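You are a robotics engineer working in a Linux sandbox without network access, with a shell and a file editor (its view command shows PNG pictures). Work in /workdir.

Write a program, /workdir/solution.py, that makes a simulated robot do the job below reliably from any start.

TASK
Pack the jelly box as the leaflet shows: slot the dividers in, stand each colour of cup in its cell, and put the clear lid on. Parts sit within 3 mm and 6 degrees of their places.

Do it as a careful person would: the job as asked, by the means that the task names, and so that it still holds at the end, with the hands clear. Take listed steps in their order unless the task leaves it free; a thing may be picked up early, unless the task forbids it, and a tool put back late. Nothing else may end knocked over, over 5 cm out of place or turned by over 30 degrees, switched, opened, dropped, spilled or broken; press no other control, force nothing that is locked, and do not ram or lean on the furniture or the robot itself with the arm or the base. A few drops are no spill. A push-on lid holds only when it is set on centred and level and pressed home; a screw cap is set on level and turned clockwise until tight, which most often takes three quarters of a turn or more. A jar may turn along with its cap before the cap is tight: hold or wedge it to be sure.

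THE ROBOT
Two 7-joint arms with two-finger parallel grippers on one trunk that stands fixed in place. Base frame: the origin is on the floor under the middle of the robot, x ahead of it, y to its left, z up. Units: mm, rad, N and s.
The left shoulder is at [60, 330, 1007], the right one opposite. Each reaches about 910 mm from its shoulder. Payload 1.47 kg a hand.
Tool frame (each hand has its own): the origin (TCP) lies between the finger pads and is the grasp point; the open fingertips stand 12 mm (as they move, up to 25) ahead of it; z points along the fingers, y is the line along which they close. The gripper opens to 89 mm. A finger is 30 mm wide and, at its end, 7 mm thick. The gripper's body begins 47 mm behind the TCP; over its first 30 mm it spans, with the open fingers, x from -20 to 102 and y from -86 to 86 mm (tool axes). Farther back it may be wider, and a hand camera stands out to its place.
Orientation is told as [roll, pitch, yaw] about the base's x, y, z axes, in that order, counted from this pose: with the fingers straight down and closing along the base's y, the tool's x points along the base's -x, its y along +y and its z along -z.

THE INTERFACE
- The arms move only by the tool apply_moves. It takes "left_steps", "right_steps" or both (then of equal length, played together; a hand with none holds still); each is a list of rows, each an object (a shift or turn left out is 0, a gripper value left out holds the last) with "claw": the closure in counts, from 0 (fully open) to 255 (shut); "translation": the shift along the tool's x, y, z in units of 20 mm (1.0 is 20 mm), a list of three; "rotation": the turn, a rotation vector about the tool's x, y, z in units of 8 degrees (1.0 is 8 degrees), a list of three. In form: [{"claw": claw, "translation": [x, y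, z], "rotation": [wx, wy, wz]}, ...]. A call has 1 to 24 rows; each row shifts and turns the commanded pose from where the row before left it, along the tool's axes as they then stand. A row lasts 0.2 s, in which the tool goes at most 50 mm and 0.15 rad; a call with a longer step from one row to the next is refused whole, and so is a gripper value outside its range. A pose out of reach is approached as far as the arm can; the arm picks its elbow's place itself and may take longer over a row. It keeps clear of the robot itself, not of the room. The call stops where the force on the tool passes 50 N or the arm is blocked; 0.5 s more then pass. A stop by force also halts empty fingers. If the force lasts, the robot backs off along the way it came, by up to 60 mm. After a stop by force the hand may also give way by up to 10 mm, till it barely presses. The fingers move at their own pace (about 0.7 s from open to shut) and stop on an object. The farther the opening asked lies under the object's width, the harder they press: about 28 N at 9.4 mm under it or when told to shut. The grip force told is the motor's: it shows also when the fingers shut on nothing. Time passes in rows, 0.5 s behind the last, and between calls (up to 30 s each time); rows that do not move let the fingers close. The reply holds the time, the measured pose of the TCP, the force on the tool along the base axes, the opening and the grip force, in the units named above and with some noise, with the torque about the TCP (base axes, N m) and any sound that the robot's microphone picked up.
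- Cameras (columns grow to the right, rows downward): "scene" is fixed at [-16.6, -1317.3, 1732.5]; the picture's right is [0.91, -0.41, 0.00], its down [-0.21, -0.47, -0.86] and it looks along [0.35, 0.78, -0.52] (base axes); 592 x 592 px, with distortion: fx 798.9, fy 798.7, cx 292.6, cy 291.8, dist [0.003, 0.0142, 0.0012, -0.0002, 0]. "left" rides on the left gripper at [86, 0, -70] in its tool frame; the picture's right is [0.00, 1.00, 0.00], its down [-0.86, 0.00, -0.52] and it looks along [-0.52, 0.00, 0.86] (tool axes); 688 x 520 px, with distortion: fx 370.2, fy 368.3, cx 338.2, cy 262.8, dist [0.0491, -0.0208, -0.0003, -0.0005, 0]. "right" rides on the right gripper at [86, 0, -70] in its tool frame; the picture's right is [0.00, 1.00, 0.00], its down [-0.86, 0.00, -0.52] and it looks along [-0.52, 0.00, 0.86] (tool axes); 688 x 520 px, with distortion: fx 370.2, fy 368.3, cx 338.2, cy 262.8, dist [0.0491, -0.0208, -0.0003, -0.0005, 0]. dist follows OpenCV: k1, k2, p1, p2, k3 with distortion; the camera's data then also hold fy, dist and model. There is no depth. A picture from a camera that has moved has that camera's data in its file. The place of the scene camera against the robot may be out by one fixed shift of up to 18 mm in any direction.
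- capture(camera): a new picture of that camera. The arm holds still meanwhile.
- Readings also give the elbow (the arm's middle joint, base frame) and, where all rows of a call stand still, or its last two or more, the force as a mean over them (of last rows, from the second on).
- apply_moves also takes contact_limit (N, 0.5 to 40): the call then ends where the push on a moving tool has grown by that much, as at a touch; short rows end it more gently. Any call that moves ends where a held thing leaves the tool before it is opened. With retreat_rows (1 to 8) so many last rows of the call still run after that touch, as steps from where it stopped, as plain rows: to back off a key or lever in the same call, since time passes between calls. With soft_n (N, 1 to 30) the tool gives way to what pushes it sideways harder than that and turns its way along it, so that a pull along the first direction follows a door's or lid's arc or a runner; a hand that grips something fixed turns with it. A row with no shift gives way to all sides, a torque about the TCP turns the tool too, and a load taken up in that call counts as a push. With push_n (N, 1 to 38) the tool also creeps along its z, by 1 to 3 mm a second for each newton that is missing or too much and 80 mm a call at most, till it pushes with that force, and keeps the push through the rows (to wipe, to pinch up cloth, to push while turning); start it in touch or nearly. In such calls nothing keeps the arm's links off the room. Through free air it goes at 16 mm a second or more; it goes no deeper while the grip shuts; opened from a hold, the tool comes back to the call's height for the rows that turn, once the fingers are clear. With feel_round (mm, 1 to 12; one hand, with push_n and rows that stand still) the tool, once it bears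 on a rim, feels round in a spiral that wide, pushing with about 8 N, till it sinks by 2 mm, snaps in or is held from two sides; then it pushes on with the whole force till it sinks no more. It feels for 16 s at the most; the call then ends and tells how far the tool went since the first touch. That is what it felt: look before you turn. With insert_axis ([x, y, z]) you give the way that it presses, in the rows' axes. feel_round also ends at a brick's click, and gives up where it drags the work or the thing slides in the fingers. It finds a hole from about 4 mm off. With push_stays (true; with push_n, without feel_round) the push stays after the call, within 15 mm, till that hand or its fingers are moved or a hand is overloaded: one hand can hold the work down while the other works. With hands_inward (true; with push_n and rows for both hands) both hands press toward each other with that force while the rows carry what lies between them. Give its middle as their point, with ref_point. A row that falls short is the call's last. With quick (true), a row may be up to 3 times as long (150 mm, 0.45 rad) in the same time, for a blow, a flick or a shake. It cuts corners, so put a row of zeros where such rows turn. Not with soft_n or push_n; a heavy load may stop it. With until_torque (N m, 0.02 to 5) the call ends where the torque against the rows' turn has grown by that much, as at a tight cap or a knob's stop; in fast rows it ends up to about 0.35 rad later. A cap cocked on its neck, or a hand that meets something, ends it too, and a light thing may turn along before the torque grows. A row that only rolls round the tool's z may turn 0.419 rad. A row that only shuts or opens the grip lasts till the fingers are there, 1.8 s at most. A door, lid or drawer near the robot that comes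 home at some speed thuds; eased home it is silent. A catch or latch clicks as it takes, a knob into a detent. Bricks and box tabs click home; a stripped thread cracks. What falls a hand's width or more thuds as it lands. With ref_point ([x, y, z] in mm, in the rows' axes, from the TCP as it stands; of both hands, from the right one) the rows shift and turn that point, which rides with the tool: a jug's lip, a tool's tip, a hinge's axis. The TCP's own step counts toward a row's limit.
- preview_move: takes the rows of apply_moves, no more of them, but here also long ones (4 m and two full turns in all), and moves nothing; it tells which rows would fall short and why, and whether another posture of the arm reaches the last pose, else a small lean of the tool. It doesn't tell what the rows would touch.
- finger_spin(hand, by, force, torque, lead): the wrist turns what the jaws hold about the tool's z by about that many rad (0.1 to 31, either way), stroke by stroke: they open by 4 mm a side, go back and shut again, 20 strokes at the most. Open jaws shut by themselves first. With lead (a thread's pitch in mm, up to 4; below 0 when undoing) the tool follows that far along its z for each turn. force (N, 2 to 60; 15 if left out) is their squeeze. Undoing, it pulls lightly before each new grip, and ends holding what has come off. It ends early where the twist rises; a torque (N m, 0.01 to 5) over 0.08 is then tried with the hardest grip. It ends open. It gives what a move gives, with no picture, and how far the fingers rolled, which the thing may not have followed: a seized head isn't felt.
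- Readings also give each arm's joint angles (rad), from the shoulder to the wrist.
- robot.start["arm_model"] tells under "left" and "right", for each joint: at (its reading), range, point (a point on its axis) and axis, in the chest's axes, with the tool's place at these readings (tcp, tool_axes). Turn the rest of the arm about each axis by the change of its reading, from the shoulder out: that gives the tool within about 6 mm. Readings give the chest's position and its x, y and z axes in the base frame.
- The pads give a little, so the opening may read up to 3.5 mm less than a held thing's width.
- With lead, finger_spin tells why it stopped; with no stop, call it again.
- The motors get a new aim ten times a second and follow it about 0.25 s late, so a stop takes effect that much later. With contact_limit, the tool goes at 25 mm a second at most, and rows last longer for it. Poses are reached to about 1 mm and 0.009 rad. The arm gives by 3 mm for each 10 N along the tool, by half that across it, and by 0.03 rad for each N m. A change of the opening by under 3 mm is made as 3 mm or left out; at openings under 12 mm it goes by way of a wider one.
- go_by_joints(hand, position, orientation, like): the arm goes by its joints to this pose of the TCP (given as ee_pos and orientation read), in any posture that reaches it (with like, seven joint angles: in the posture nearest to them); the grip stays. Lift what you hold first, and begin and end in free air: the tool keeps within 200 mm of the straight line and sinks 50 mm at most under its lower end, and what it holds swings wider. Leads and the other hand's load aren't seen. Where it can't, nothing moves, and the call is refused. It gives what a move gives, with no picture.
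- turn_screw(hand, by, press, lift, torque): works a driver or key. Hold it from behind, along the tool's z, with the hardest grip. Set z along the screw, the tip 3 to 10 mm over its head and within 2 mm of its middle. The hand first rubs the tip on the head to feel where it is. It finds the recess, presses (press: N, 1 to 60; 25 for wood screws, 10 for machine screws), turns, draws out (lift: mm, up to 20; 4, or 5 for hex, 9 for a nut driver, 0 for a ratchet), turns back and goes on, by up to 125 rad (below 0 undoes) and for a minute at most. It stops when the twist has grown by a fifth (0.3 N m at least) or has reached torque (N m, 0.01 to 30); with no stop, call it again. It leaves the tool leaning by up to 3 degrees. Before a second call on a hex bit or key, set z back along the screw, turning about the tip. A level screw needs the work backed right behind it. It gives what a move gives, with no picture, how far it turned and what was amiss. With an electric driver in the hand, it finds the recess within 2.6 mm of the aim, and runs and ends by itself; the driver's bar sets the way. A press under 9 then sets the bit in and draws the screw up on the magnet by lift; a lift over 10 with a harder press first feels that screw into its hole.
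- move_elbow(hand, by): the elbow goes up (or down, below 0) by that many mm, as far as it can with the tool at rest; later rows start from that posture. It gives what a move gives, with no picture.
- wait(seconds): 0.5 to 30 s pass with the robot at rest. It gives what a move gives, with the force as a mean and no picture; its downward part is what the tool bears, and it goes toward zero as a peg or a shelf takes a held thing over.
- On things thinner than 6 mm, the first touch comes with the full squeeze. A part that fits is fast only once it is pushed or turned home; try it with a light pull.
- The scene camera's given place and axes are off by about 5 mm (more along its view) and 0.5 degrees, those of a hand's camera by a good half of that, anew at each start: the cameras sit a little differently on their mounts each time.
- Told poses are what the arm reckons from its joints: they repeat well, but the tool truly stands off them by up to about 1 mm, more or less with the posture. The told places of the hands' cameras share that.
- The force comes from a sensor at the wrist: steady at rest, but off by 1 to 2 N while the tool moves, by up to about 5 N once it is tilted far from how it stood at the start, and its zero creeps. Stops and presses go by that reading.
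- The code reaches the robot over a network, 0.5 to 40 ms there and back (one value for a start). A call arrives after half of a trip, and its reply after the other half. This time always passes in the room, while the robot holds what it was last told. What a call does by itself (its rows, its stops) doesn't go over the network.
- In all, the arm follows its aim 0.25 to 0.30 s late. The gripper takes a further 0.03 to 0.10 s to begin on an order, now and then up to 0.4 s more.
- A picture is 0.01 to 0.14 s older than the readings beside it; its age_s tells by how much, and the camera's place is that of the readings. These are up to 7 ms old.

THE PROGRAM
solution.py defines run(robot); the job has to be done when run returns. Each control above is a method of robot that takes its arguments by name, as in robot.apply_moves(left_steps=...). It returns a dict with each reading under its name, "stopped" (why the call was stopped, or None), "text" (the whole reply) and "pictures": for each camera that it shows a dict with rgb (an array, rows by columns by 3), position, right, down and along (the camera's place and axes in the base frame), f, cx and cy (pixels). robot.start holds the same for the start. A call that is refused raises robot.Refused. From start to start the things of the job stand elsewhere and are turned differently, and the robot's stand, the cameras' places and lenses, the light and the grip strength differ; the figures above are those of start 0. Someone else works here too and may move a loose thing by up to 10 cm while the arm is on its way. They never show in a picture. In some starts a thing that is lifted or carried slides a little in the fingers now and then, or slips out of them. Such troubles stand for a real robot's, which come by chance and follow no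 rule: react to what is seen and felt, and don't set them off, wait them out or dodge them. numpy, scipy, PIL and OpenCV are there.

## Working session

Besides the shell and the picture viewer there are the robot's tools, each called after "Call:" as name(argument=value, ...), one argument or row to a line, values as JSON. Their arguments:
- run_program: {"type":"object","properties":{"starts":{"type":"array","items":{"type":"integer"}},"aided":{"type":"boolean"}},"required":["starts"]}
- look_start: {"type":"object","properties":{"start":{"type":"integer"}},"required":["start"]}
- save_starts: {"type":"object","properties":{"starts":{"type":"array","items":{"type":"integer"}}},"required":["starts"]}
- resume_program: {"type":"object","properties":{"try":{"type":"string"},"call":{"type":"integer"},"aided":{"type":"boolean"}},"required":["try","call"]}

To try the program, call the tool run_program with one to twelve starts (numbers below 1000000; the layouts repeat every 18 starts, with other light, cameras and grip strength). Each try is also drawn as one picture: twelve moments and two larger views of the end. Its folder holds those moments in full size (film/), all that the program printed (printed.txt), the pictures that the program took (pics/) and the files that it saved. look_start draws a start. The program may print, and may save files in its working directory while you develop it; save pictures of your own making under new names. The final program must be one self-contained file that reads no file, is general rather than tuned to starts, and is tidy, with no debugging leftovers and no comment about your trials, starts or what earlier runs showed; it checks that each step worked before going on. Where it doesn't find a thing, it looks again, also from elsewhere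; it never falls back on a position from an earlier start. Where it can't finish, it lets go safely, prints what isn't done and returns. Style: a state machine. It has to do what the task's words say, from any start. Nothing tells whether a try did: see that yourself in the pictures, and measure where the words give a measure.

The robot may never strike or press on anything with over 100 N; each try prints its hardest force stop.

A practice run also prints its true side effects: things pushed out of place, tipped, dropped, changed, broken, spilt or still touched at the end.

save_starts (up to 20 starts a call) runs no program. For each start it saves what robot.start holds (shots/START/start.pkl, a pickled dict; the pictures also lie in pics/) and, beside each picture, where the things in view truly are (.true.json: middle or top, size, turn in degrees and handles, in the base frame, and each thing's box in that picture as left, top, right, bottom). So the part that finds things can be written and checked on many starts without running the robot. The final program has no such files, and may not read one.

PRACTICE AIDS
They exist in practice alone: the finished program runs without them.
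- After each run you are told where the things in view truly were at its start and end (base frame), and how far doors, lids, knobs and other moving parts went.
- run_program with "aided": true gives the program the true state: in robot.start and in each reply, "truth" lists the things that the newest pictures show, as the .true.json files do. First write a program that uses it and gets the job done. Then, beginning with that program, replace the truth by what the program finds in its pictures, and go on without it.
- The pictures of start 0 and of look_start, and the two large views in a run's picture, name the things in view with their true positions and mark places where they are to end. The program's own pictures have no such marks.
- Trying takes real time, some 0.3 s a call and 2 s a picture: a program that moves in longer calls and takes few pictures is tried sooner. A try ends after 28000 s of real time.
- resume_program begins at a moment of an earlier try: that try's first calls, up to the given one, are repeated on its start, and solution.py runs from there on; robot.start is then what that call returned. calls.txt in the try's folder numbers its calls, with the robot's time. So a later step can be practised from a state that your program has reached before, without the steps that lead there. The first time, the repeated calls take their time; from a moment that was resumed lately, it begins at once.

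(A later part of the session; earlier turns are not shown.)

```bash
cd /workdir && cat dev/p5_things.py
```

```text
# ---------------------------------------------------------------- the things of the job

FLOOR = 4.0
PITCH = 50.5
LEAFLET_ROWS = (("purple", "green", "orange", "red"), ("red", "orange", "green", "purple"))


def block_distance(blocks, points):
    nearest = np.full(points.shape[:-1], np.inf)
    for middle, half in blocks:
        outside = np.abs(carry(inverse(middle), points)) - half
        nearest = np.minimum(nearest, np.linalg.norm(np.maximum(outside, 0), axis=-1) + np.minimum(outside.max(-1), 0))
    return nearest


def post_distance(points, radius, low, high):
    """Distance from a round post on the z axis."""
    outside = np.stack([np.hypot(points[..., 0], points[..., 1]) - radius,
                        np.maximum(low - points[..., 2], points[..., 2] - high)], -1)
    return np.linalg.norm(np.maximum(outside, 0), axis=-1) + np.minimum(outside.max(-1), 0)


def block_skin(blocks, spacing):
    """Points on the faces of blocks."""
    points = []
    for middle, half in blocks:
        steps = [np.linspace(-1, 1, int(np.ceil(2 * size / spacing)) + 1) for size in half]
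        grid = np.stack(np.meshgrid(*steps), -1).reshape(-1, 3)
        points.append(carry(middle, grid[np.abs(grid).max(1) == 1] * half))
    return np.vstack(points)


def straight(start, end, outward, count):
    """Outline points along a line."""
    start, end = np.array(start, float), np.array(end, float)
    way = (end - start) / np.linalg.norm(end - start)
    return np.linspace(start, end, count), np.tile(way, (count, 1)), np.tile(np.array(outward, float), (count, 1))


def joined(parts):
    return [np.vstack(part) for part in zip(*parts)]


class Grip:
    """A way to hold a thing: `point` (own frame) lies `depth` behind the fingertips and `aside` along the tool's x.

    The thing is `width` wide there. The fingers come `wide` open, are asked for `tight` and let go to `loose`."""

    def __init__(self, cost, point, yaw, lean, depth, aside, width, wide, tight, loose):
        self.cost, self.width, self.wide, self.tight, self.loose = cost, width, wide, tight, loose
        self.pose = frame(point, pointing(yaw, np.radians(lean))) @ frame((-aside, 0, depth - tip_reach(width)))


def depth_for(drop, lean, aside=0.0):
    """The depth of a leaning grip whose lowest corner lies `drop` under the point held."""
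    return (drop - (15 - abs(aside)) * abs(np.sin(np.radians(lean)))) / np.cos(np.radians(lean))


class Thing:
    """A thing on the table. Its pose is that of the middle of its foot, with x along its length."""

    name, blocks, span, height = "", (), 130.0, 0.0
    spins = (0.0, np.pi)

    def __init__(self, pose):
        self.pose = pose

    def distance(self, points):
        return block_distance(placed(self.pose, self.blocks), points)

    def covers(self):
        """The blocks by which it hides other things."""
        return placed(self.pose, self.blocks)

    def skin(self):
        return block_skin(self.blocks, 12.0)

    def middle(self):
        return carry(self.pose, UP * self.height / 2)

    def tilt(self):
        return np.arccos(np.clip(self.pose[2, 2], -1, 1))


class Board(Thing):
    name, span, height, half = "board", 405.0, 9.0, np.array([375.0, 145.0])
    blocks = [block((-375, 375), (-145, 145), (0, 9))]

    def outlines(self, eye):
        return [(lambda colours: -blueness(colours), block_outline(self.blocks, eye, 12.0))]

    def top(self):
        return self.pose[2, 3] + self.height

    def inset(self, points):
        """How far inside the board's edge points lie."""
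        return (self.half - np.abs(carry(inverse(self.pose), points)[..., :2])).min(-1)


class Box(Thing):
    name, height = "box", 28.0
    walls = ([block((-104.6, 104.6), (side * 49.9, side * 53.5), (3.5, 28)) for side in (-1, 1)]
             + [block((side * 101.2, side * 104.6), (-53.5, 53.5), (3.5, 28)) for side in (-1, 1)])
    blocks = walls + [block((-111, 111), (-60, 60), (0, FLOOR))] + [
        block((side * 94, side * 102), (-6, 6), (0, 30)) for side in (-1, 1)]

    def outlines(self, eye):
        points, tangents, outward = block_outline(self.walls, eye)
        off_ribs = np.abs(points[:, 1]) > 12
        return [(blueness, (points[off_ribs], tangents[off_ribs], outward[off_ribs]))]

    def holds(self, points):
        return np.all(np.abs(carry(inverse(self.pose), points)[..., :2]) < (104, 53), axis=-1)

    def refit(self, pictures, hiding):
        return fit_outline(pictures, self, self.pose, (4, 4, 0, 0, 0, 2), (10, 6, 4, 3), hiding)

    @staticmethod
    def places():
        """What goes where, in the leaflet's order: (name, pose in the box)."""
        places = [("long divider", flat(0, 0, FLOOR))]
        places += [("short divider", flat(k * PITCH, 0, FLOOR, np.pi / 2)) for k in (0, -1, 1)]
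        for side, row in zip((1, -1), LEAFLET_ROWS):
            places += [(colour + " cup", flat((k - 1.5) * PITCH, side * PITCH / 2, FLOOR)) for k, colour in enumerate(row)]
        return places + [("lid", flat(0, 0, FLOOR))]


class Divider(Thing):
    height = 30.0
    LENGTHS = {"long divider": 201.0, "short divider": 99.0}

    def __init__(self, pose, name):
        super().__init__(pose)
        self.name, self.end = name, self.LENGTHS[name] / 2
        self.blocks = [block((-self.end, self.end), (-1.5, 1.5), (0, 30))]
        self.in_hand = False

    def grips(self):
        """By the top edge, with the end on the camera's side in view."""
        return [Grip(abs(lean) + cost, (self.end - inset, 0, 30), np.pi, lean, depth_for(14, lean), 0, 3, 22, 0, 13)
                for lean in range(-40, 41, 10) for inset, cost in ((74, 0), (25, 25))]

    def refit(self, pictures, hiding):
        return fit_outline(pictures, self, self.pose, (4, 3, 3, 0, 2, 2), (10, 6, 4, 3), hiding)

    def refit_held(self, picture):
        self.in_hand = True
        fit = fit_outline([picture], self, self.pose, (3, 0.5, 1, 0, 1.5, 0.3), (8, 5, 3))
        self.in_hand = False
        return fit

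    def outlines(self, eye):
        """The bright top edge with those ends that show against what lies behind; in the hand the near foot too."""
        end, parts, feet = self.end, [], []
        for side in (-1, 1):
            parts.append(straight((3 - end, side * 1.5, 30), (end - 3, side * 1.5, 30), (0, side, 0), int(end / 2)))
            if side * eye[0] < end:
                parts.append(straight((side * end, -0.6, 30), (side * end, 0.6, 30), (side, 0, 0), 6))
            elif self.in_hand:
                feet.append((self.foot_cue, straight((side * end, -0.8, 0), (side * end, 0.8, 0), (side, 0, 0), 8)))
        return [(whiteness, joined(parts))] + feet

    @staticmethod
    def foot_cue(colours):
        return whiteness(colours) - 1.5 * np.abs(blueness(colours))


class Cup(Thing):
    height, foot, rim, label, ring = 46.0, 13.7, 18.5, 20.3, (16.7, 18.1)
    span, taper = 50.0, (rim - foot) / height
    blocks = [block((-16, 16), (-16, 16), (0, 46))]
    spins = np.radians(np.arange(0, 360, 15))
    ROUND = np.array([[np.cos(a), np.sin(a), 0] for a in np.radians(np.arange(0, 360, 7.5))])

    def __init__(self, pose, colour):
        super().__init__(pose)
        self.colour, self.name = colour, colour + " cup"

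    def distance(self, points):
        local = carry(inverse(self.pose), points)
        return post_distance(local, self.foot + self.taper * np.clip(local[..., 2], 0, self.height), 0, self.height)

    def skin(self):
        return np.vstack([self.ROUND[::4] * (self.foot + self.taper * z) + UP * z for z in (0, 23, 46)])

    def grips(self):
        """By the rim from above for the cells; from the side or by the foot for cups that have fallen over."""
        grips = []
        for lean in range(-36, 37, 12):
            aside = -np.clip(lean * 0.4, -7, 7)
            grips.append(Grip(abs(lean), UP * 44.5, 0, lean, depth_for(10.5, lean, aside), aside, 37, 47, 32, 44))
        for lean, z, width, cost in ((68, 40, 37, 40), (58, 40, 37, 42), (48, 40, 37, 52), (84, 36, 37, 60),
                                     (104, 20, 35, 70), (120, 14, 33, 80), (135, 14, 33, 90), (148, 12, 32, 110)):
            for sign in (1, -1):
                for depth, aside, extra in ((10, 0, 0), (9, 7, 5), (9, -7, 5), (7, 0, 10)):
                    grips.append(Grip(cost + extra, UP * z, 0, sign * lean, depth, aside, width, 47, width - 5, 46))
        return grips

    def refit(self, pictures, hiding):
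        if self.tilt() < 0.3:
            pose, _ = best_shift(pictures, self, self.pose, grid(12, 2.0), 3.0, hiding)
            pose, _ = best_shift(pictures, self, pose, grid(2.5, 0.8, (-2, 0, 2)), 1.5, hiding)
            return fit_outline(pictures, self, pose, (2, 2, 2, 0, 0, 0), (3, 2), hiding)
        pose, _ = best_shift(pictures, self, self.pose, grid(12, 2.0), 4.0, hiding)
        fit = fit_outline(pictures, self, pose, (4, 4, 4, 12, 4, 0), (12, 8, 5, 3), hiding)
        axis = fit.pose[:3, 2]
        fit.pose[:3, :3] = turn(UP * np.arctan2(axis[1], axis[0])) @ turn([0, np.arccos(axis[2]), 0])
        return fit

    def refit_held(self, picture):
        """Between the pads it can slide in their plane and swing about its rim."""
        slides = grid(8, 1.0)[:, [0, 2, 1]] @ self.pose[:3, :3].T
        rim = frame(UP * 44)
        swung = [self.pose @ rim @ frame(axes=turn([0, angle, 0])) @ inverse(rim) for angle in np.radians(range(-24, 25, 6))]
        pose, _ = max((best_shift([picture], self, pose, slides, 2.0) for pose in swung), key=lambda pair: pair[1])
        return fit_outline([picture], self, pose, (3, 1, 3, 0, 4, 0), (5, 3, 3))

    def body_cue(self, colours):
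        return likeness(colours, self.colour)

    def label_cue(self, colours):
        return 0.5 * likeness(colours, self.colour) + np.log(colours.max(-1) + 12)

    def outlines(self, eye):
        """From above the label and its white ring. The glossy body shows well only from the side."""
        along, top = np.cross(UP, self.ROUND), UP * self.height
        distance = np.linalg.norm(eye - top)
        steepness, outlines = (eye[2] - self.height) / distance, []
        if steepness > 0.45:
            outlines.append((self.label_cue, (self.ROUND * self.label + top, along, self.ROUND)))
            if distance < 260:
                outlines.append((whiteness, joined([(self.ROUND * self.ring[0] + top, along, -self.ROUND),
                                                    (self.ROUND * self.ring[1] + top, along, self.ROUND)])))
        if steepness < 0.7:
            outlines.append((self.body_cue, self.silhouette(eye)))
        return outlines

    def filling(self, pictures):
        """How much of its colour the pictures show inside it."""
        points = carry(self.pose, np.vstack([self.ROUND[::4] * 8 + UP * z for z in (10, 25, 40)]))
        shares = []
        for picture in pictures:
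            pixels = picture.project(points)
            shares.append(self.body_cue(picture.colours(pixels[picture.shows(pixels)])))
        return np.concatenate(shares + [np.zeros(1)]).mean()

    def silhouette(self, eye):
        facing = self.foot + self.taper * eye[2]
        side_seen, parts = self.ROUND @ eye > facing, []
        for radius, z, out in ((self.foot, 0, -1), (self.rim, self.height, 1)):
            edge = self.ROUND[side_seen != (out * (eye[2] - z) > 0)]
            parts.append((edge * radius + UP * z, np.cross(UP, edge), edge + UP * out))
        if abs(facing) < 0.9 * np.hypot(eye[0], eye[1]):
            for sign in (-1, 1):
                out = turn(UP * (np.arctan2(eye[1], eye[0]) + sign * np.arccos(facing / np.hypot(eye[0], eye[1]))))[:, 0]
                parts.append(straight(out * (self.foot + 0.4) + UP * 4, out * (self.rim - 0.4) + UP * 42, out, 16))
        points, tangents, outward = joined(parts)
        aside = np.cross(points - eye, tangents)
        return points, tangents, aside * (np.sign(np.sum(aside * outward, 1)) / np.linalg.norm(aside, axis=1))[:, None]

    @classmethod
    def lying(cls, x, y, level, heading):
        """The pose of a cup on its side, with its middle over (x, y) and its top toward the heading."""
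        axes = turn(UP * heading) @ turn([0, np.pi / 2 - np.arctan(cls.taper), 0])
        return frame((x, y, level + (cls.foot + cls.rim) / 2), axes) @ frame(-UP * cls.height / 2)


class Lid(Thing):
    name, height, bow = "lid", 55.0, 20.0
    blocks = [block((-108, 108), (-57, 57), (0, 55))]
    ribbons = ([block((-108.5, 108.5), (-5.6, 5.6), (55, 55.4)), block((-5.6, 5.6), (-57.3, 57.3), (55, 55.4))]
               + [block((side * 108.1, side * 108.5), (-5.6, 5.6), (3, 55)) for side in (-1, 1)]
               + [block((-5.6, 5.6), (side * 56.9, side * 57.3), (3, 55)) for side in (-1, 1)])
    knot = [block((-bow, bow), (-bow, bow), (55, 78))]

    def distance(self, points):
        return np.minimum(super().distance(points), post_distance(carry(inverse(self.pose), points), self.bow, 55, 78))

    def covers(self):
        return placed(self.pose, self.ribbons + self.knot)

    def grips(self):
        """By the bow."""
        return [Grip(abs(lean) + 8 * (yaw % 90 > 0), UP * 66, np.radians(yaw), lean, depth_for(7, lean), 0, 40, 56, 29, 54)
                for lean in range(-30, 31, 10) for yaw in range(0, 180, 15)]

    def refit(self, pictures, hiding):
        return fit_outline(pictures, self, self.pose, (6, 6, 3, 3, 3, 4), (12, 8, 4, 3), hiding)

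    def refit_held(self, picture):
        return fit_outline([picture], self, self.pose, (3, 3, 3, 4, 4, 5), (16, 10, 5, 3))

    def cue(self, colours):
        return np.log((colours[..., 0] + 12) / (colours[..., 1] + 12))

    def outlines(self, eye):
        points, tangents, outward = block_outline(self.ribbons, eye)
        free = ~behind(self.knot, eye, points + 3 * outward, True)
        return [(self.cue, (points[free], tangents[free], outward[free]))]
```

```bash
cd /workdir && cat dev/p6_find.py
```

```text
# ---------------------------------------------------------------- finding the things in a set of pictures

WORK_AREA = np.array([[200.0, -700.0], [1000.0, 700.0]])


class TopView:
    """Pictures laid over each other on one level: what lies on that level comes out sharp."""

    def __init__(self, pictures, level, area=WORK_AREA, step=3.0):
        self.corner, self.step = area[0], step
        xs, ys = [np.arange(low, high, step) for low, high in area.T]
        self.points = np.stack(np.meshgrid(xs, ys, [level], indexing="ij"), -1)[:, :, 0]
        self.layers = []
        for picture in pictures:
            pixels = picture.project(self.points.reshape(-1, 3))
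            shown = picture.shows(pixels)
            self.layers.append((shown, picture.colours(pixels[shown])))

    def mean(self, measure, unseen=0.0):
        total, count = np.zeros((2, self.points[..., 0].size), np.float32)
        for shown, colours in self.layers:
            total[shown] += measure(colours)
            count[shown] += 1
        return np.where(count > 0, total / np.maximum(count, 1), unseen).reshape(self.points.shape[:2])

    def like(self, name):
        return self.mean(lambda colours: likeness(colours, name))

    def matches(self, image, strokes):
        """Where a pattern fits, best first: (score, x, y, yaw). strokes: (weight, points in the pattern's frame)."""
        half = int(max(np.linalg.norm(points, axis=1).max() for _, points in strokes) / self.step) + 1
        best, yaws = np.full(image.shape, -np.inf), np.zeros(image.shape)
        for yaw in np.linspace(0, np.pi, min(2 * half, 150), endpoint=False):
            kernel = np.zeros((2 * half + 1, 2 * half + 1), np.float32)
            for weight, points in strokes:
                cells = np.round(carry(flat(0, 0, 0, yaw), points)[:, :2] / self.step).astype(int) + half
                np.add.at(kernel, tuple(cells.T), weight / len(points))
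            score = cv2.filter2D(image.astype(np.float32), -1, kernel, borderType=cv2.BORDER_CONSTANT)
            yaws[score > best] = yaw
            best = np.maximum(best, score)
        peaks = best == ndimage.maximum_filter(best, int(30 / self.step))
        found = np.c_[best[peaks], self.points[peaks][:, :2], yaws[peaks]]
        return found[np.argsort(-found[:, 0])]


def dashes(*spans):
    """Points along stretches of the x axis, and their mirror images."""
    xs = np.concatenate([np.arange(low, high + 0.1) for low, high in spans])
    return np.outer(np.r_[xs, -xs], [1, 0, 0])


def loop(x, y):
    """Points round a rectangle with these half sizes."""
    corners = np.array([[x, y, 0], [-x, y, 0], [-x, -y, 0], [x, -y, 0], [x, y, 0]], float)
    return np.vstack([np.linspace(a, b, int(np.linalg.norm(a - b) / 2) + 1) for a, b in zip(corners, corners[1:])])


def find_box(pictures, level, area=WORK_AREA, hiding=()):
    """The box's walls: a dark, cool loop between warm colours. Gives the fit."""
    view = TopView(pictures, level + 22, area)
    walls = view.mean(lambda colours: ramp(blueness(colours), -0.15, 0) * ramp(colours.min(-1), 180, 140), 0.5)
    _, x, y, yaw = view.matches(walls, [(1, loop(103, 52)), (-0.6, loop(123, 72)), (-0.6, loop(83, 32))])[0]
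    box = Box(flat(x, y, level, yaw))
    return fit_outline(pictures, box, box.pose, (10, 10, 0, 0, 0, 4), (14, 8, 5, 3), hiding)


def calibrate(pictures, box, level_slack):
    """Corrects a camera's mount and colour cast from pictures of the box from all sides. Gives the box's pose."""
    camera, around = pictures[0].camera, box.pose[:2, 3] + [[-160], [160]]
    starts = [find_box([picture], box.pose[2, 3], around).pose for picture in pictures]
    starts = [start @ flat(0, 0, 0, np.pi * (start[:3, 0] @ box.pose[:3, 0] < 0)) for start in starts]
    mount = camera.mount
    fit = fit_outline(pictures, box, box.pose, (15, 15, level_slack, 0, 0, 3), (12, 12, 8, 4, 3),
                      mount_slack=(4, 4, 4, 1, 1, 1), starts=starts)
    say('cal', fit.pose[:3, 3], (fit.hits / fit.seen.clip(1)).round(2), fit.state[6:9])  # DEV
    if fit.share < 0.7 or np.any(fit.hits < 0.4 * fit.seen):
        camera.mount = mount
        raise Setback("the pictures of the box don't agree")
    beside = [picture.project(carry(fit.pose, loop(135, 85))) for picture in pictures]
    colours = np.vstack([picture.colours(pixels[picture.shows(pixels)]) for picture, pixels in zip(pictures, beside)])
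    camera.gains = camera.gains * (BOARD_TINT / np.median(colours / colours[:, 1:2].clip(1), axis=0)).astype(np.float32)
    return fit.pose


def find_board(pictures, level):
    view = TopView(pictures, level)
    _, x, y, yaw = view.matches(view.like("brown"), [(1, loop(*Board.half - 12)), (-1, loop(*Board.half + 12))])[0]
    board = Board(flat(x, y, level - Board.height, yaw))
    return Board(fit_outline(pictures, board, board.pose, (10, 10, 0, 0, 0, 2), (12, 8, 4)).pose)


def find_lid(pictures, level):
    view = TopView(pictures, level + Lid.height)
    _, x, y, yaw = view.matches(view.like("red"), [(1, loop(104, 2)), (-1, loop(104, 18)),
                                                   (0.6, loop(2, 53)), (-0.6, loop(18, 53))])[0]
    lid = Lid(flat(x, y, level, yaw))
    fit = fit_outline(pictures, lid, lid.pose, (6, 6, 4, 2, 2, 3), (8, 5, 3))
    return [Lid(fit.pose)] if fit.share > 0.35 else []


def find_dividers(pictures, board, box):
    """Dividers that stand on edge outside the box: thin white lines, the long one broken by its notches."""
    foot, corners = board.top() + 5, carry(board.pose, CORNERS * np.r_[board.half + 50, 0])[:, :2]
    view = TopView(pictures, foot + Divider.height, np.array([corners.min(0), corners.max(0)]), 1.5)
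    lines = ramp(cv2.morphologyEx(view.mean(whiteness), cv2.MORPH_TOPHAT, np.ones((7, 7))), 0.05, 0.3)
    lines[box.holds(view.points) | (board.inset(view.points) < -40)] = 0
    patterns = {"long divider": [(1, dashes((5, 46), (55, 99))), (-0.5, dashes((0, 1), (50, 51))), (-0.4, dashes((104, 108)))],
                "short divider": [(1, dashes((0, 48))), (-0.6, dashes((53, 60)))]}
    dividers = []
    for name, strokes in patterns.items():
        flanks = [(-0.3, strokes[0][1] + [0, side, 0]) for side in (-6, 6)]
        for score, x, y, yaw in view.matches(lines, strokes + flanks)[:4]:
            divider = Divider(flat(x, y, foot, yaw), name)
            if score > 0.7 and all(other.distance(divider.middle()) > 8 for other in dividers):
                fit = fit_outline(pictures, divider, divider.pose, (4, 2, 2, 0, 0, 2), (4, 3))
                say(name[:3],round(score,2),round(fit.share,2))  # DEV
                if fit.share > 0.6:
                    dividers.append(Divider(fit.pose, name))
    return dividers


def find_cups(pictures, board, box, seated):
    """The likeliest cups, standing or lying, that make up two of each colour with those already seated."""
    views = [TopView(pictures, board.top() + height) for height in (12, 46)]
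    near = board.inset(views[0].points) > -150
    cups = [thing for thing in seated if isinstance(thing, Cup)]
    for colour in LEAFLET_ROWS[0]:
        kept = [cup for cup in cups if cup.colour == colour]
        patches = ndimage.gaussian_filter(np.maximum(*[view.like(colour) for view in views]), 3) * near
        peaks = (patches == ndimage.maximum_filter(patches, 9)) & (patches > 0.15) & (len(kept) < 2)
        spots = views[0].points[peaks][np.argsort(-patches[peaks])[:6]]
        found = sorted((cup_at(pictures, colour, spot, board, box) for spot in spots), key=lambda pair: -pair[1])
        say(colour[:3],[(round(np.degrees(c.tilt())),round(float(s),2)) for c,s in found[:3]])  # DEV
        for cup, score in found:
            apart = all(np.linalg.norm(cup.middle() - other.middle()) > 25 for other in cups)
            if apart and len(kept) < 2 and score > (0.3 if cup.tilt() < 0.5 else 0.6):
                kept.append(cup)
                cups.append(cup)
    return [cup for cup in cups if cup not in seated]


def cup_at(pictures, colour, spot, board, box):
    """The pose of a cup that explains a patch of its colour best, and how well."""
    x, y, _ = spot
    pictures = [picture for picture in pictures if picture.shows(picture.project(spot[None]))[0]]
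    support = board.top() if board.inset(spot) > 0 else board.pose[2, 3]
    levels = (board.top() + FLOOR, board.top() + 34) if box.holds(spot) else (support,)
    poses = [flat(x, y, levels[0]), frame((x, y, levels[0] + Cup.height), turn([np.pi, 0, 0]))]
    poses += [Cup.lying(x, y, level, heading) for level in levels for heading in np.radians(np.arange(0, 360, 22.5))]
    cup, best = Cup(poses[0], colour), (-np.inf, None)
    for pose in poses:
        pose, score = best_shift(pictures, cup, pose, grid(15, 3.0), 2.5)
        score *= ramp(Cup(pose, colour).filling(pictures), 0.1, 0.4)
        if score > best[0]:
            best = (score, pose)
    return Cup(best[1], colour), best[0]
```

```bash
cd /workdir && cat dev/p7_arm.py dev/p8_plan.py
```

```text
# ---------------------------------------------------------------- driving an arm

class Arm:
    def __init__(self, robot, side):
        start = robot.start
        self.robot, self.side = robot, side
        self.linkage = Linkage(start["arm_model"][side], frame(start["chest position"], np.array(start["chest axes"]).T))
        self.outward = np.sign(self.linkage.shoulder[1])
        self.parking = frame((300, 520 * self.outward, 1080), pointing(np.radians(75) * self.outward))
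        self._read(start)
        self.camera = Camera(inverse(self.pose) @ Picture.told_pose(start["pictures"][side]))
        self.load, self.load_pose = None, None
        self.parked = False

    def _read(self, reply):
        def own(name):
            return np.array(reply[f"{self.side}_{name}"], float)

        self.pose = frame(own("ee_pos"), Rotation.from_euler("xyz", own("orientation")).as_matrix() @ TOOL_DOWN)
        self.joints, self.force = own("joint angles"), own("ft_force")
        self.opening, self.squeeze = float(own("opening")), float(own("finger_force"))
        self.stopped = reply.get("stopped")
        self.reply = reply; trace('read', self)  # DEV

    def _rows(self, rows, **limits):
        self._read(self.robot.apply_moves(**{self.side + "_steps": rows}, **limits))

    def glide(self, goal, pace=20.0, **limits):
        """Goes straight to a pose, pace mm a row. Tells whether it got through without a stop."""
        way, spin = goal[:3, 3] - self.pose[:3, 3], turn_vector(self.pose[:3, :3].T @ goal[:3, :3])
        count = int(max(np.linalg.norm(way) / pace, np.linalg.norm(spin) / 0.08)) + 1
        rows = [{"translation": (way @ self.pose[:3, :3] @ turn(spin * k / count) / count / 20).tolist(),
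                 "rotation": (np.degrees(spin) / count / 8).tolist()} for k in range(count)]
        for first in range(0, count, 24):
            self._rows(rows[first:first + 24], **limits)
            if self.stopped:
                return False
        return True

    def settle(self, goal):
        """Goes to a pose in free air, as exactly as the arm can."""
        for _ in range(4):
            distance, angle = gap_between(self.pose, goal)
            if distance < 0.45 and angle < 0.0035:
                return
            if not self.glide(goal):
                raise Setback(f"the {self.side} arm was stopped: {self.stopped}")

    def rise(self, height, pace=15.0):
        return self.glide(shifted(self.pose, UP * height), pace)

    def swing(self, joints):
        """Goes to a posture by the joints."""
        pose = self.linkage.forward(joints)[0][0]
        self._read(self.robot.go_by_joints(
            hand=self.side, position=pose[:3, 3].tolist(), like=joints.tolist(),
            orientation=Rotation.from_matrix(pose[:3, :3] @ TOOL_DOWN).as_euler("xyz").tolist()))
        self.parked = False
        if self.stopped:
            raise Setback(f"the {self.side} arm was stopped: {self.stopped}")

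    def set_opening(self, width):
        self._rows([{"claw": int(np.clip(round((88.9 - width) / 0.35), 0, 255))}])

    def look(self):
        self._rows([{}])
        data = self.robot.capture(camera=self.side)
        trace('look', self, data)  # DEV
        return Picture(data["pictures"][self.side], self.camera, self.pose, self.opening)

    def carried(self):
        """The held thing, at the place where it is now."""
        self.load.pose = self.pose @ self.load_pose
        return self.load


# ---------------------------------------------------------------- room to move

HAND_BODY = [block((-30, 30), (-50, 50), (-100, -55)), block((-39, 39), (-50, 50), (-180, -100)),
             block((-60, -38), (-30, 30), (-128, -85)), block((70, 107), (-22, 22), (-108, -58)),
             block((35, 75), (-22, 22), (-135, -95)), block((-45, 45), (-45, 45), (-250, -180))]
AMPLE = 15.0


def hand_skin(opening):
    """Points on the hand, and the room that each must keep."""
    fingers = finger_blocks(opening)
    parts = [(block_skin(fingers[0::3], 7.6), 1.5), (block_skin(fingers[1::3], 15), 2.0),
             (block_skin(fingers[2::3], 20), 5.0), (block_skin(HAND_BODY, 25), 9.0)]
    return np.vstack([points for points, _ in parts]), np.concatenate([np.full(len(points), room) for points, room in parts])


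class Clutter:
    """Distances from whatever the depth maps show, other than the things of the job."""

    STEP = 4.0

    def __init__(self, points, level, things):
        points = points[points[:, 2] > level - 40]
        for thing in things:
            low = points[:, 2] < level + 110
            points[np.flatnonzero(low)[thing.distance(points[low]) < 14], 2] = level
        self.corner = np.r_[WORK_AREA[0], level - 12]
        shape = np.r_[(WORK_AREA[1] + [100, 0] - WORK_AREA[0]) / self.STEP, 110].astype(int)
        cells = np.round((points[:, :2] - self.corner[:2]) / self.STEP).astype(int)
        inside = np.all((cells >= 0) & (cells < shape[:2]), axis=1)
        heights = np.full(shape[:2], -np.inf)
        np.maximum.at(heights, tuple(cells[inside].T), points[inside, 2])
        away, nearest = ndimage.distance_transform_edt(np.isinf(heights), return_indices=True)
        self.heights = ndimage.median_filter(np.where(away * self.STEP < 80, heights[tuple(nearest)], level), 3)
        tops = np.where(self.heights > level + 11, self.heights - 4, -np.inf)
        free = self.corner[2] + self.STEP * np.arange(shape[2]) > tops[..., None]
        self.field = (ndimage.distance_transform_edt(free) * self.STEP).astype(np.float32)

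    def distance(self, points):
        return ndimage.map_coordinates(self.field, ((points - self.corner) / self.STEP).T, order=1, mode="nearest")


class Room:
    """What is known of the table. Till it has been seen, all below `floor` counts as taken."""

    def __init__(self, arms, floor):
        self.floor, self.clutter = floor, None
        self.board, self.box, self.things = None, None, []
        self.arms = arms

    def solids(self):
        return [thing for thing in (self.board, self.box, *self.things) if thing is not None]

    def covers(self, *ignored):
        return [cover for thing in self.solids() if thing is not self.board and thing not in ignored for cover in thing.covers()]

    def distance(self, points, ignored=()):
        """From each point to the nearest obstacle; exact up to 80 mm."""
        spots = points.reshape(-1, 3)
        nearest = spots[:, 2] - self.floor
        if self.clutter is not None:
            nearest = np.minimum(nearest, self.clutter.distance(spots))
        low = np.flatnonzero(spots[:, 2] < self.floor + 180)
        for thing in self.solids():
            if thing not in ignored:
                near = low[np.abs(spots[low, :2] - thing.pose[:2, 3]).max(1) < thing.span + 80]
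                nearest[near] = np.minimum(nearest[near], thing.distance(spots[near]))
        return nearest.reshape(points.shape[:-1])

    def hand_room(self, arm, poses, opening, ignored=(), load=None):
        """For each tool pose, the room to spare round the hand and round the points of its load."""
        points, keep = hand_skin(opening)
        if load is not None:
            points, keep = np.vstack([points, load]), np.r_[keep, np.full(len(load), 3.0)]
        points = np.einsum("nij,kj->nki", poses[:, :3, :3], points) + poses[:, None, :3, 3]
        spare = (self.distance(points, ignored) - keep).min(1)
        for each in self.arms:
            spare = np.minimum(spare, post_distance(points - each.linkage.shoulder, 130, -1000, 120).min(1))
            if each is not arm:
                spare = np.minimum(spare, post_distance(points - each.parking[:3, 3], 140, -50, 500).min(1))
        return np.minimum(spare, AMPLE)

    def arm_room(self, arm, joints):
        """The same for the forearm in each posture."""
        links = arm.linkage.forward(joints)[1][:, 3:]
        points = np.concatenate([links[:, :-1] + share * np.diff(links, axis=1) for share in (0.25, 0.5, 0.75, 1)], 1)
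        return np.minimum(self.distance(points, (self.board,)).min(1) - 65, AMPLE)


# ---------------------------------------------------------------- choosing grips, viewpoints and routes

HOVER = 65.0


def rate(room, arm, poses, opening, hover=0.0, ignored=()):
    """The cost of working at each tool pose (inf where the arm can't), and the postures `hover` mm above them."""
    poses = np.array(poses).reshape(-1, 4, 4)
    cost, joints = np.full(len(poses), np.inf), np.zeros((len(poses), 7))
    fit = np.flatnonzero((poses[:, 2, 2] < -0.3) & (np.linalg.norm(poses[:, :3, 3] - arm.linkage.shoulder, axis=1) < 950))
    spare = room.hand_room(arm, poses[fit], opening, ignored) if len(fit) else np.zeros(0)
    fit, spare = fit[spare > 0], spare[spare > 0]
    if len(fit):
        low, reached = arm.linkage.solve(poses[fit])
        raised = poses[fit].copy()
        raised[:, 2, 3] += hover
        joints[fit], reached_above = arm.linkage.solve(raised, low)
        spare = np.minimum(spare, room.arm_room(arm, low))
        strain = 25 * ramp(np.minimum(low[:, 3], joints[fit, 3]), 1.0, 0.55) + 10 * np.abs(low[:, 2])
        travel = np.abs(joints[fit] - arm.joints).max(1)
        cost[fit] = np.where(reached & reached_above & (spare > 0), strain + travel + 25 / (spare.clip(0) + 1), np.inf)
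    return cost, joints


def route(room, arm, goal):
    """Postures that lead to the posture `goal` clear of the room, as low as may be."""
    load = None if arm.load is None else carry(arm.load_pose, arm.load.skin())
    ends = np.array([arm.joints, goal])
    end_poses = arm.linkage.forward(ends)[0]

    def spare(joints):
        poses = arm.linkage.forward(joints)[0]
        return np.minimum(room.hand_room(arm, poses, arm.opening, (arm.load,), load), room.arm_room(arm, joints)).min()

    needed = min(spare(ends) - 1, 10)
    for lift in (None, 0, 30, 70, 120, 200, 280):
        stops = ends
        if lift is not None:
            above = end_poses.copy()
            inward = arm.linkage.shoulder[:2] - above[:, :2, 3]
            above[:, 2, 3] = above[:, 2, 3].max() + lift
            above[:, :2, 3] += inward * np.clip(1 - 450 / np.linalg.norm(inward, axis=1, keepdims=True), 0, 1) * lift / 280
            middle, reached = arm.linkage.solve(above, ends)
            if not reached.all():
                continue
            stops = np.array([ends[0], *middle, ends[1]])
        legs = [(a, b) for a, b in zip(stops, stops[1:]) if np.abs(b - a).max() > 0.003]
        if all(spare(np.linspace(a, b, int(np.abs(b - a).max() / 0.06) + 3)) >= needed for a, b in legs):
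            stride = np.array([0.7, 0.7, 0.7, 0.7, 1.2, 1.2, 2.0])
            return [stop for a, b in legs for stop in np.linspace(a, b, int((np.abs(b - a) / stride).max()) + 2)[1:]]
    raise Setback(f"no clear way for the {arm.side} arm")


def travel(room, arm, goal):
    for joints in route(room, arm, goal):
        arm.swing(joints)


def viewpoint(room, arm, target, spot=(24, 0, 120), yaw=None, period=2 * np.pi, ignored=()):
    """A posture in which the target is in plain view at `spot` of the tool's frame, if possible with this yaw."""
    radial = target - arm.linkage.shoulder
    sideways = np.array([radial[1], -radial[0], 0]) / np.hypot(radial[0], radial[1])
    yaws = np.radians(np.arange(0, 360, 15)) + (yaw or 0.0)
    best = (np.inf, None)
    for back, tilt in ((0, 0), (0, 12), (50, 0), (0, 24), (50, 24), (0, 36), (0, -15), (50, 36), (120, 24), (120, 45)):
        extra = abs(tilt) * 0.7 + back * 0.3
        if extra > best[0]:
            continue
        poses = np.array([frame(target, turn(sideways * np.radians(tilt)) @ pointing(each)) @ frame(-(spot + UP * back))
                          for each in yaws])
        cost, joints = rate(room, arm, poses, arm.opening)
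        eyes = (poses @ arm.camera.mount)[:, :3, 3]
        sight = target + (eyes - target)[:, None] * np.linspace(0.25, 1, 16)[:, None]
        cost[room.distance(sight, ignored).min(1) < 12] = np.inf
        cost += extra + (0 if yaw is None else np.degrees(np.abs(wrap(yaws - yaw, period))))
        if cost.min() < best[0]:
            best = (cost.min(), joints[cost.argmin()])
    return best[1]


class Move:
    """One carry: the arm takes the thing with this grip and sets it down at one of the goals."""

    def __init__(self, cost, arm, thing, grip, goals):
        self.cost, self.arm, self.thing, self.grip, self.goals = cost, arm, thing, grip, goals


def tool_poses(thing, pose, grip_pose):
    """The ways to hold a thing at a pose with a grip: one for each spin in which the thing looks the same."""
    spins = thing.spins if pose[2, 2] ** 2 > 0.9 else (0.0, np.pi)
    return np.array([pose @ flat(0, 0, 0, spin) @ grip_pose for spin in spins])


def best_pose(room, arm, thing, goals, grip_pose, opening, ignored=()):
    """Cost, goal, tool pose and the posture above it for the easiest of the goals, which are (cost, pose)."""
    options = [(goal, pose) for goal in goals for pose in tool_poses(thing, goal[1], grip_pose)]
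    cost, joints = rate(room, arm, [pose for _, pose in options], opening, HOVER, ignored)
    cost += [goal[0] for goal, _ in options]
    return (cost.min(), *options[cost.argmin()], joints[cost.argmin()])


def plan_move(room, arms, thing, goals):
    """The easiest way to carry a thing to one of the goals, or None."""
    best = None
    for grip in sorted(thing.grips(), key=lambda grip: grip.cost):
        for arm in arms:
            cost = grip.cost + 6 * arm.parked
            for poses, opening, ignored in (([(0, thing.pose)], grip.wide, ()), (goals, grip.loose, (thing,))):
                if cost < (best.cost if best else np.inf):
                    cost += best_pose(room, arm, thing, poses, grip.pose, opening, ignored)[0]
            if cost < (best.cost if best else np.inf):
                best = Move(cost, arm, thing, grip, goals)
    return best


def free_spots(room, arms, thing, radius):
    """Places on the board with that much room round them, well spread: (cost, x, y)."""
    board = room.board
    points = carry(board.pose, grid(board.half[0], 10.0, [board.height + 10]))
    points = points[board.inset(points) > radius]
    obstacles = [solid for solid in room.solids() if solid is not board and solid is not thing]
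    spare = np.min([solid.distance(points) for solid in obstacles] + [room.clutter.distance(points)], axis=0)
    packer = min(arms, key=lambda arm: np.linalg.norm(arm.linkage.shoulder - room.box.pose[:3, 3]))
    reach = np.linalg.norm(points[:, :2] - packer.linkage.shoulder[:2], axis=1)
    cost = np.where(spare > radius + 10, 0.3 * (radius + 45 - spare).clip(0) + 0.3 * (reach - 620).clip(0)
                    + 0.02 * np.linalg.norm(points - thing.middle(), axis=1), np.inf)
    spots = []
    while np.isfinite(cost).any() and len(spots) < 14:
        point = points[cost.argmin()]
        spots.append((cost.min(), point[0], point[1]))
        cost[np.linalg.norm(points - point, axis=1) < 50] = np.inf
    return spots
```

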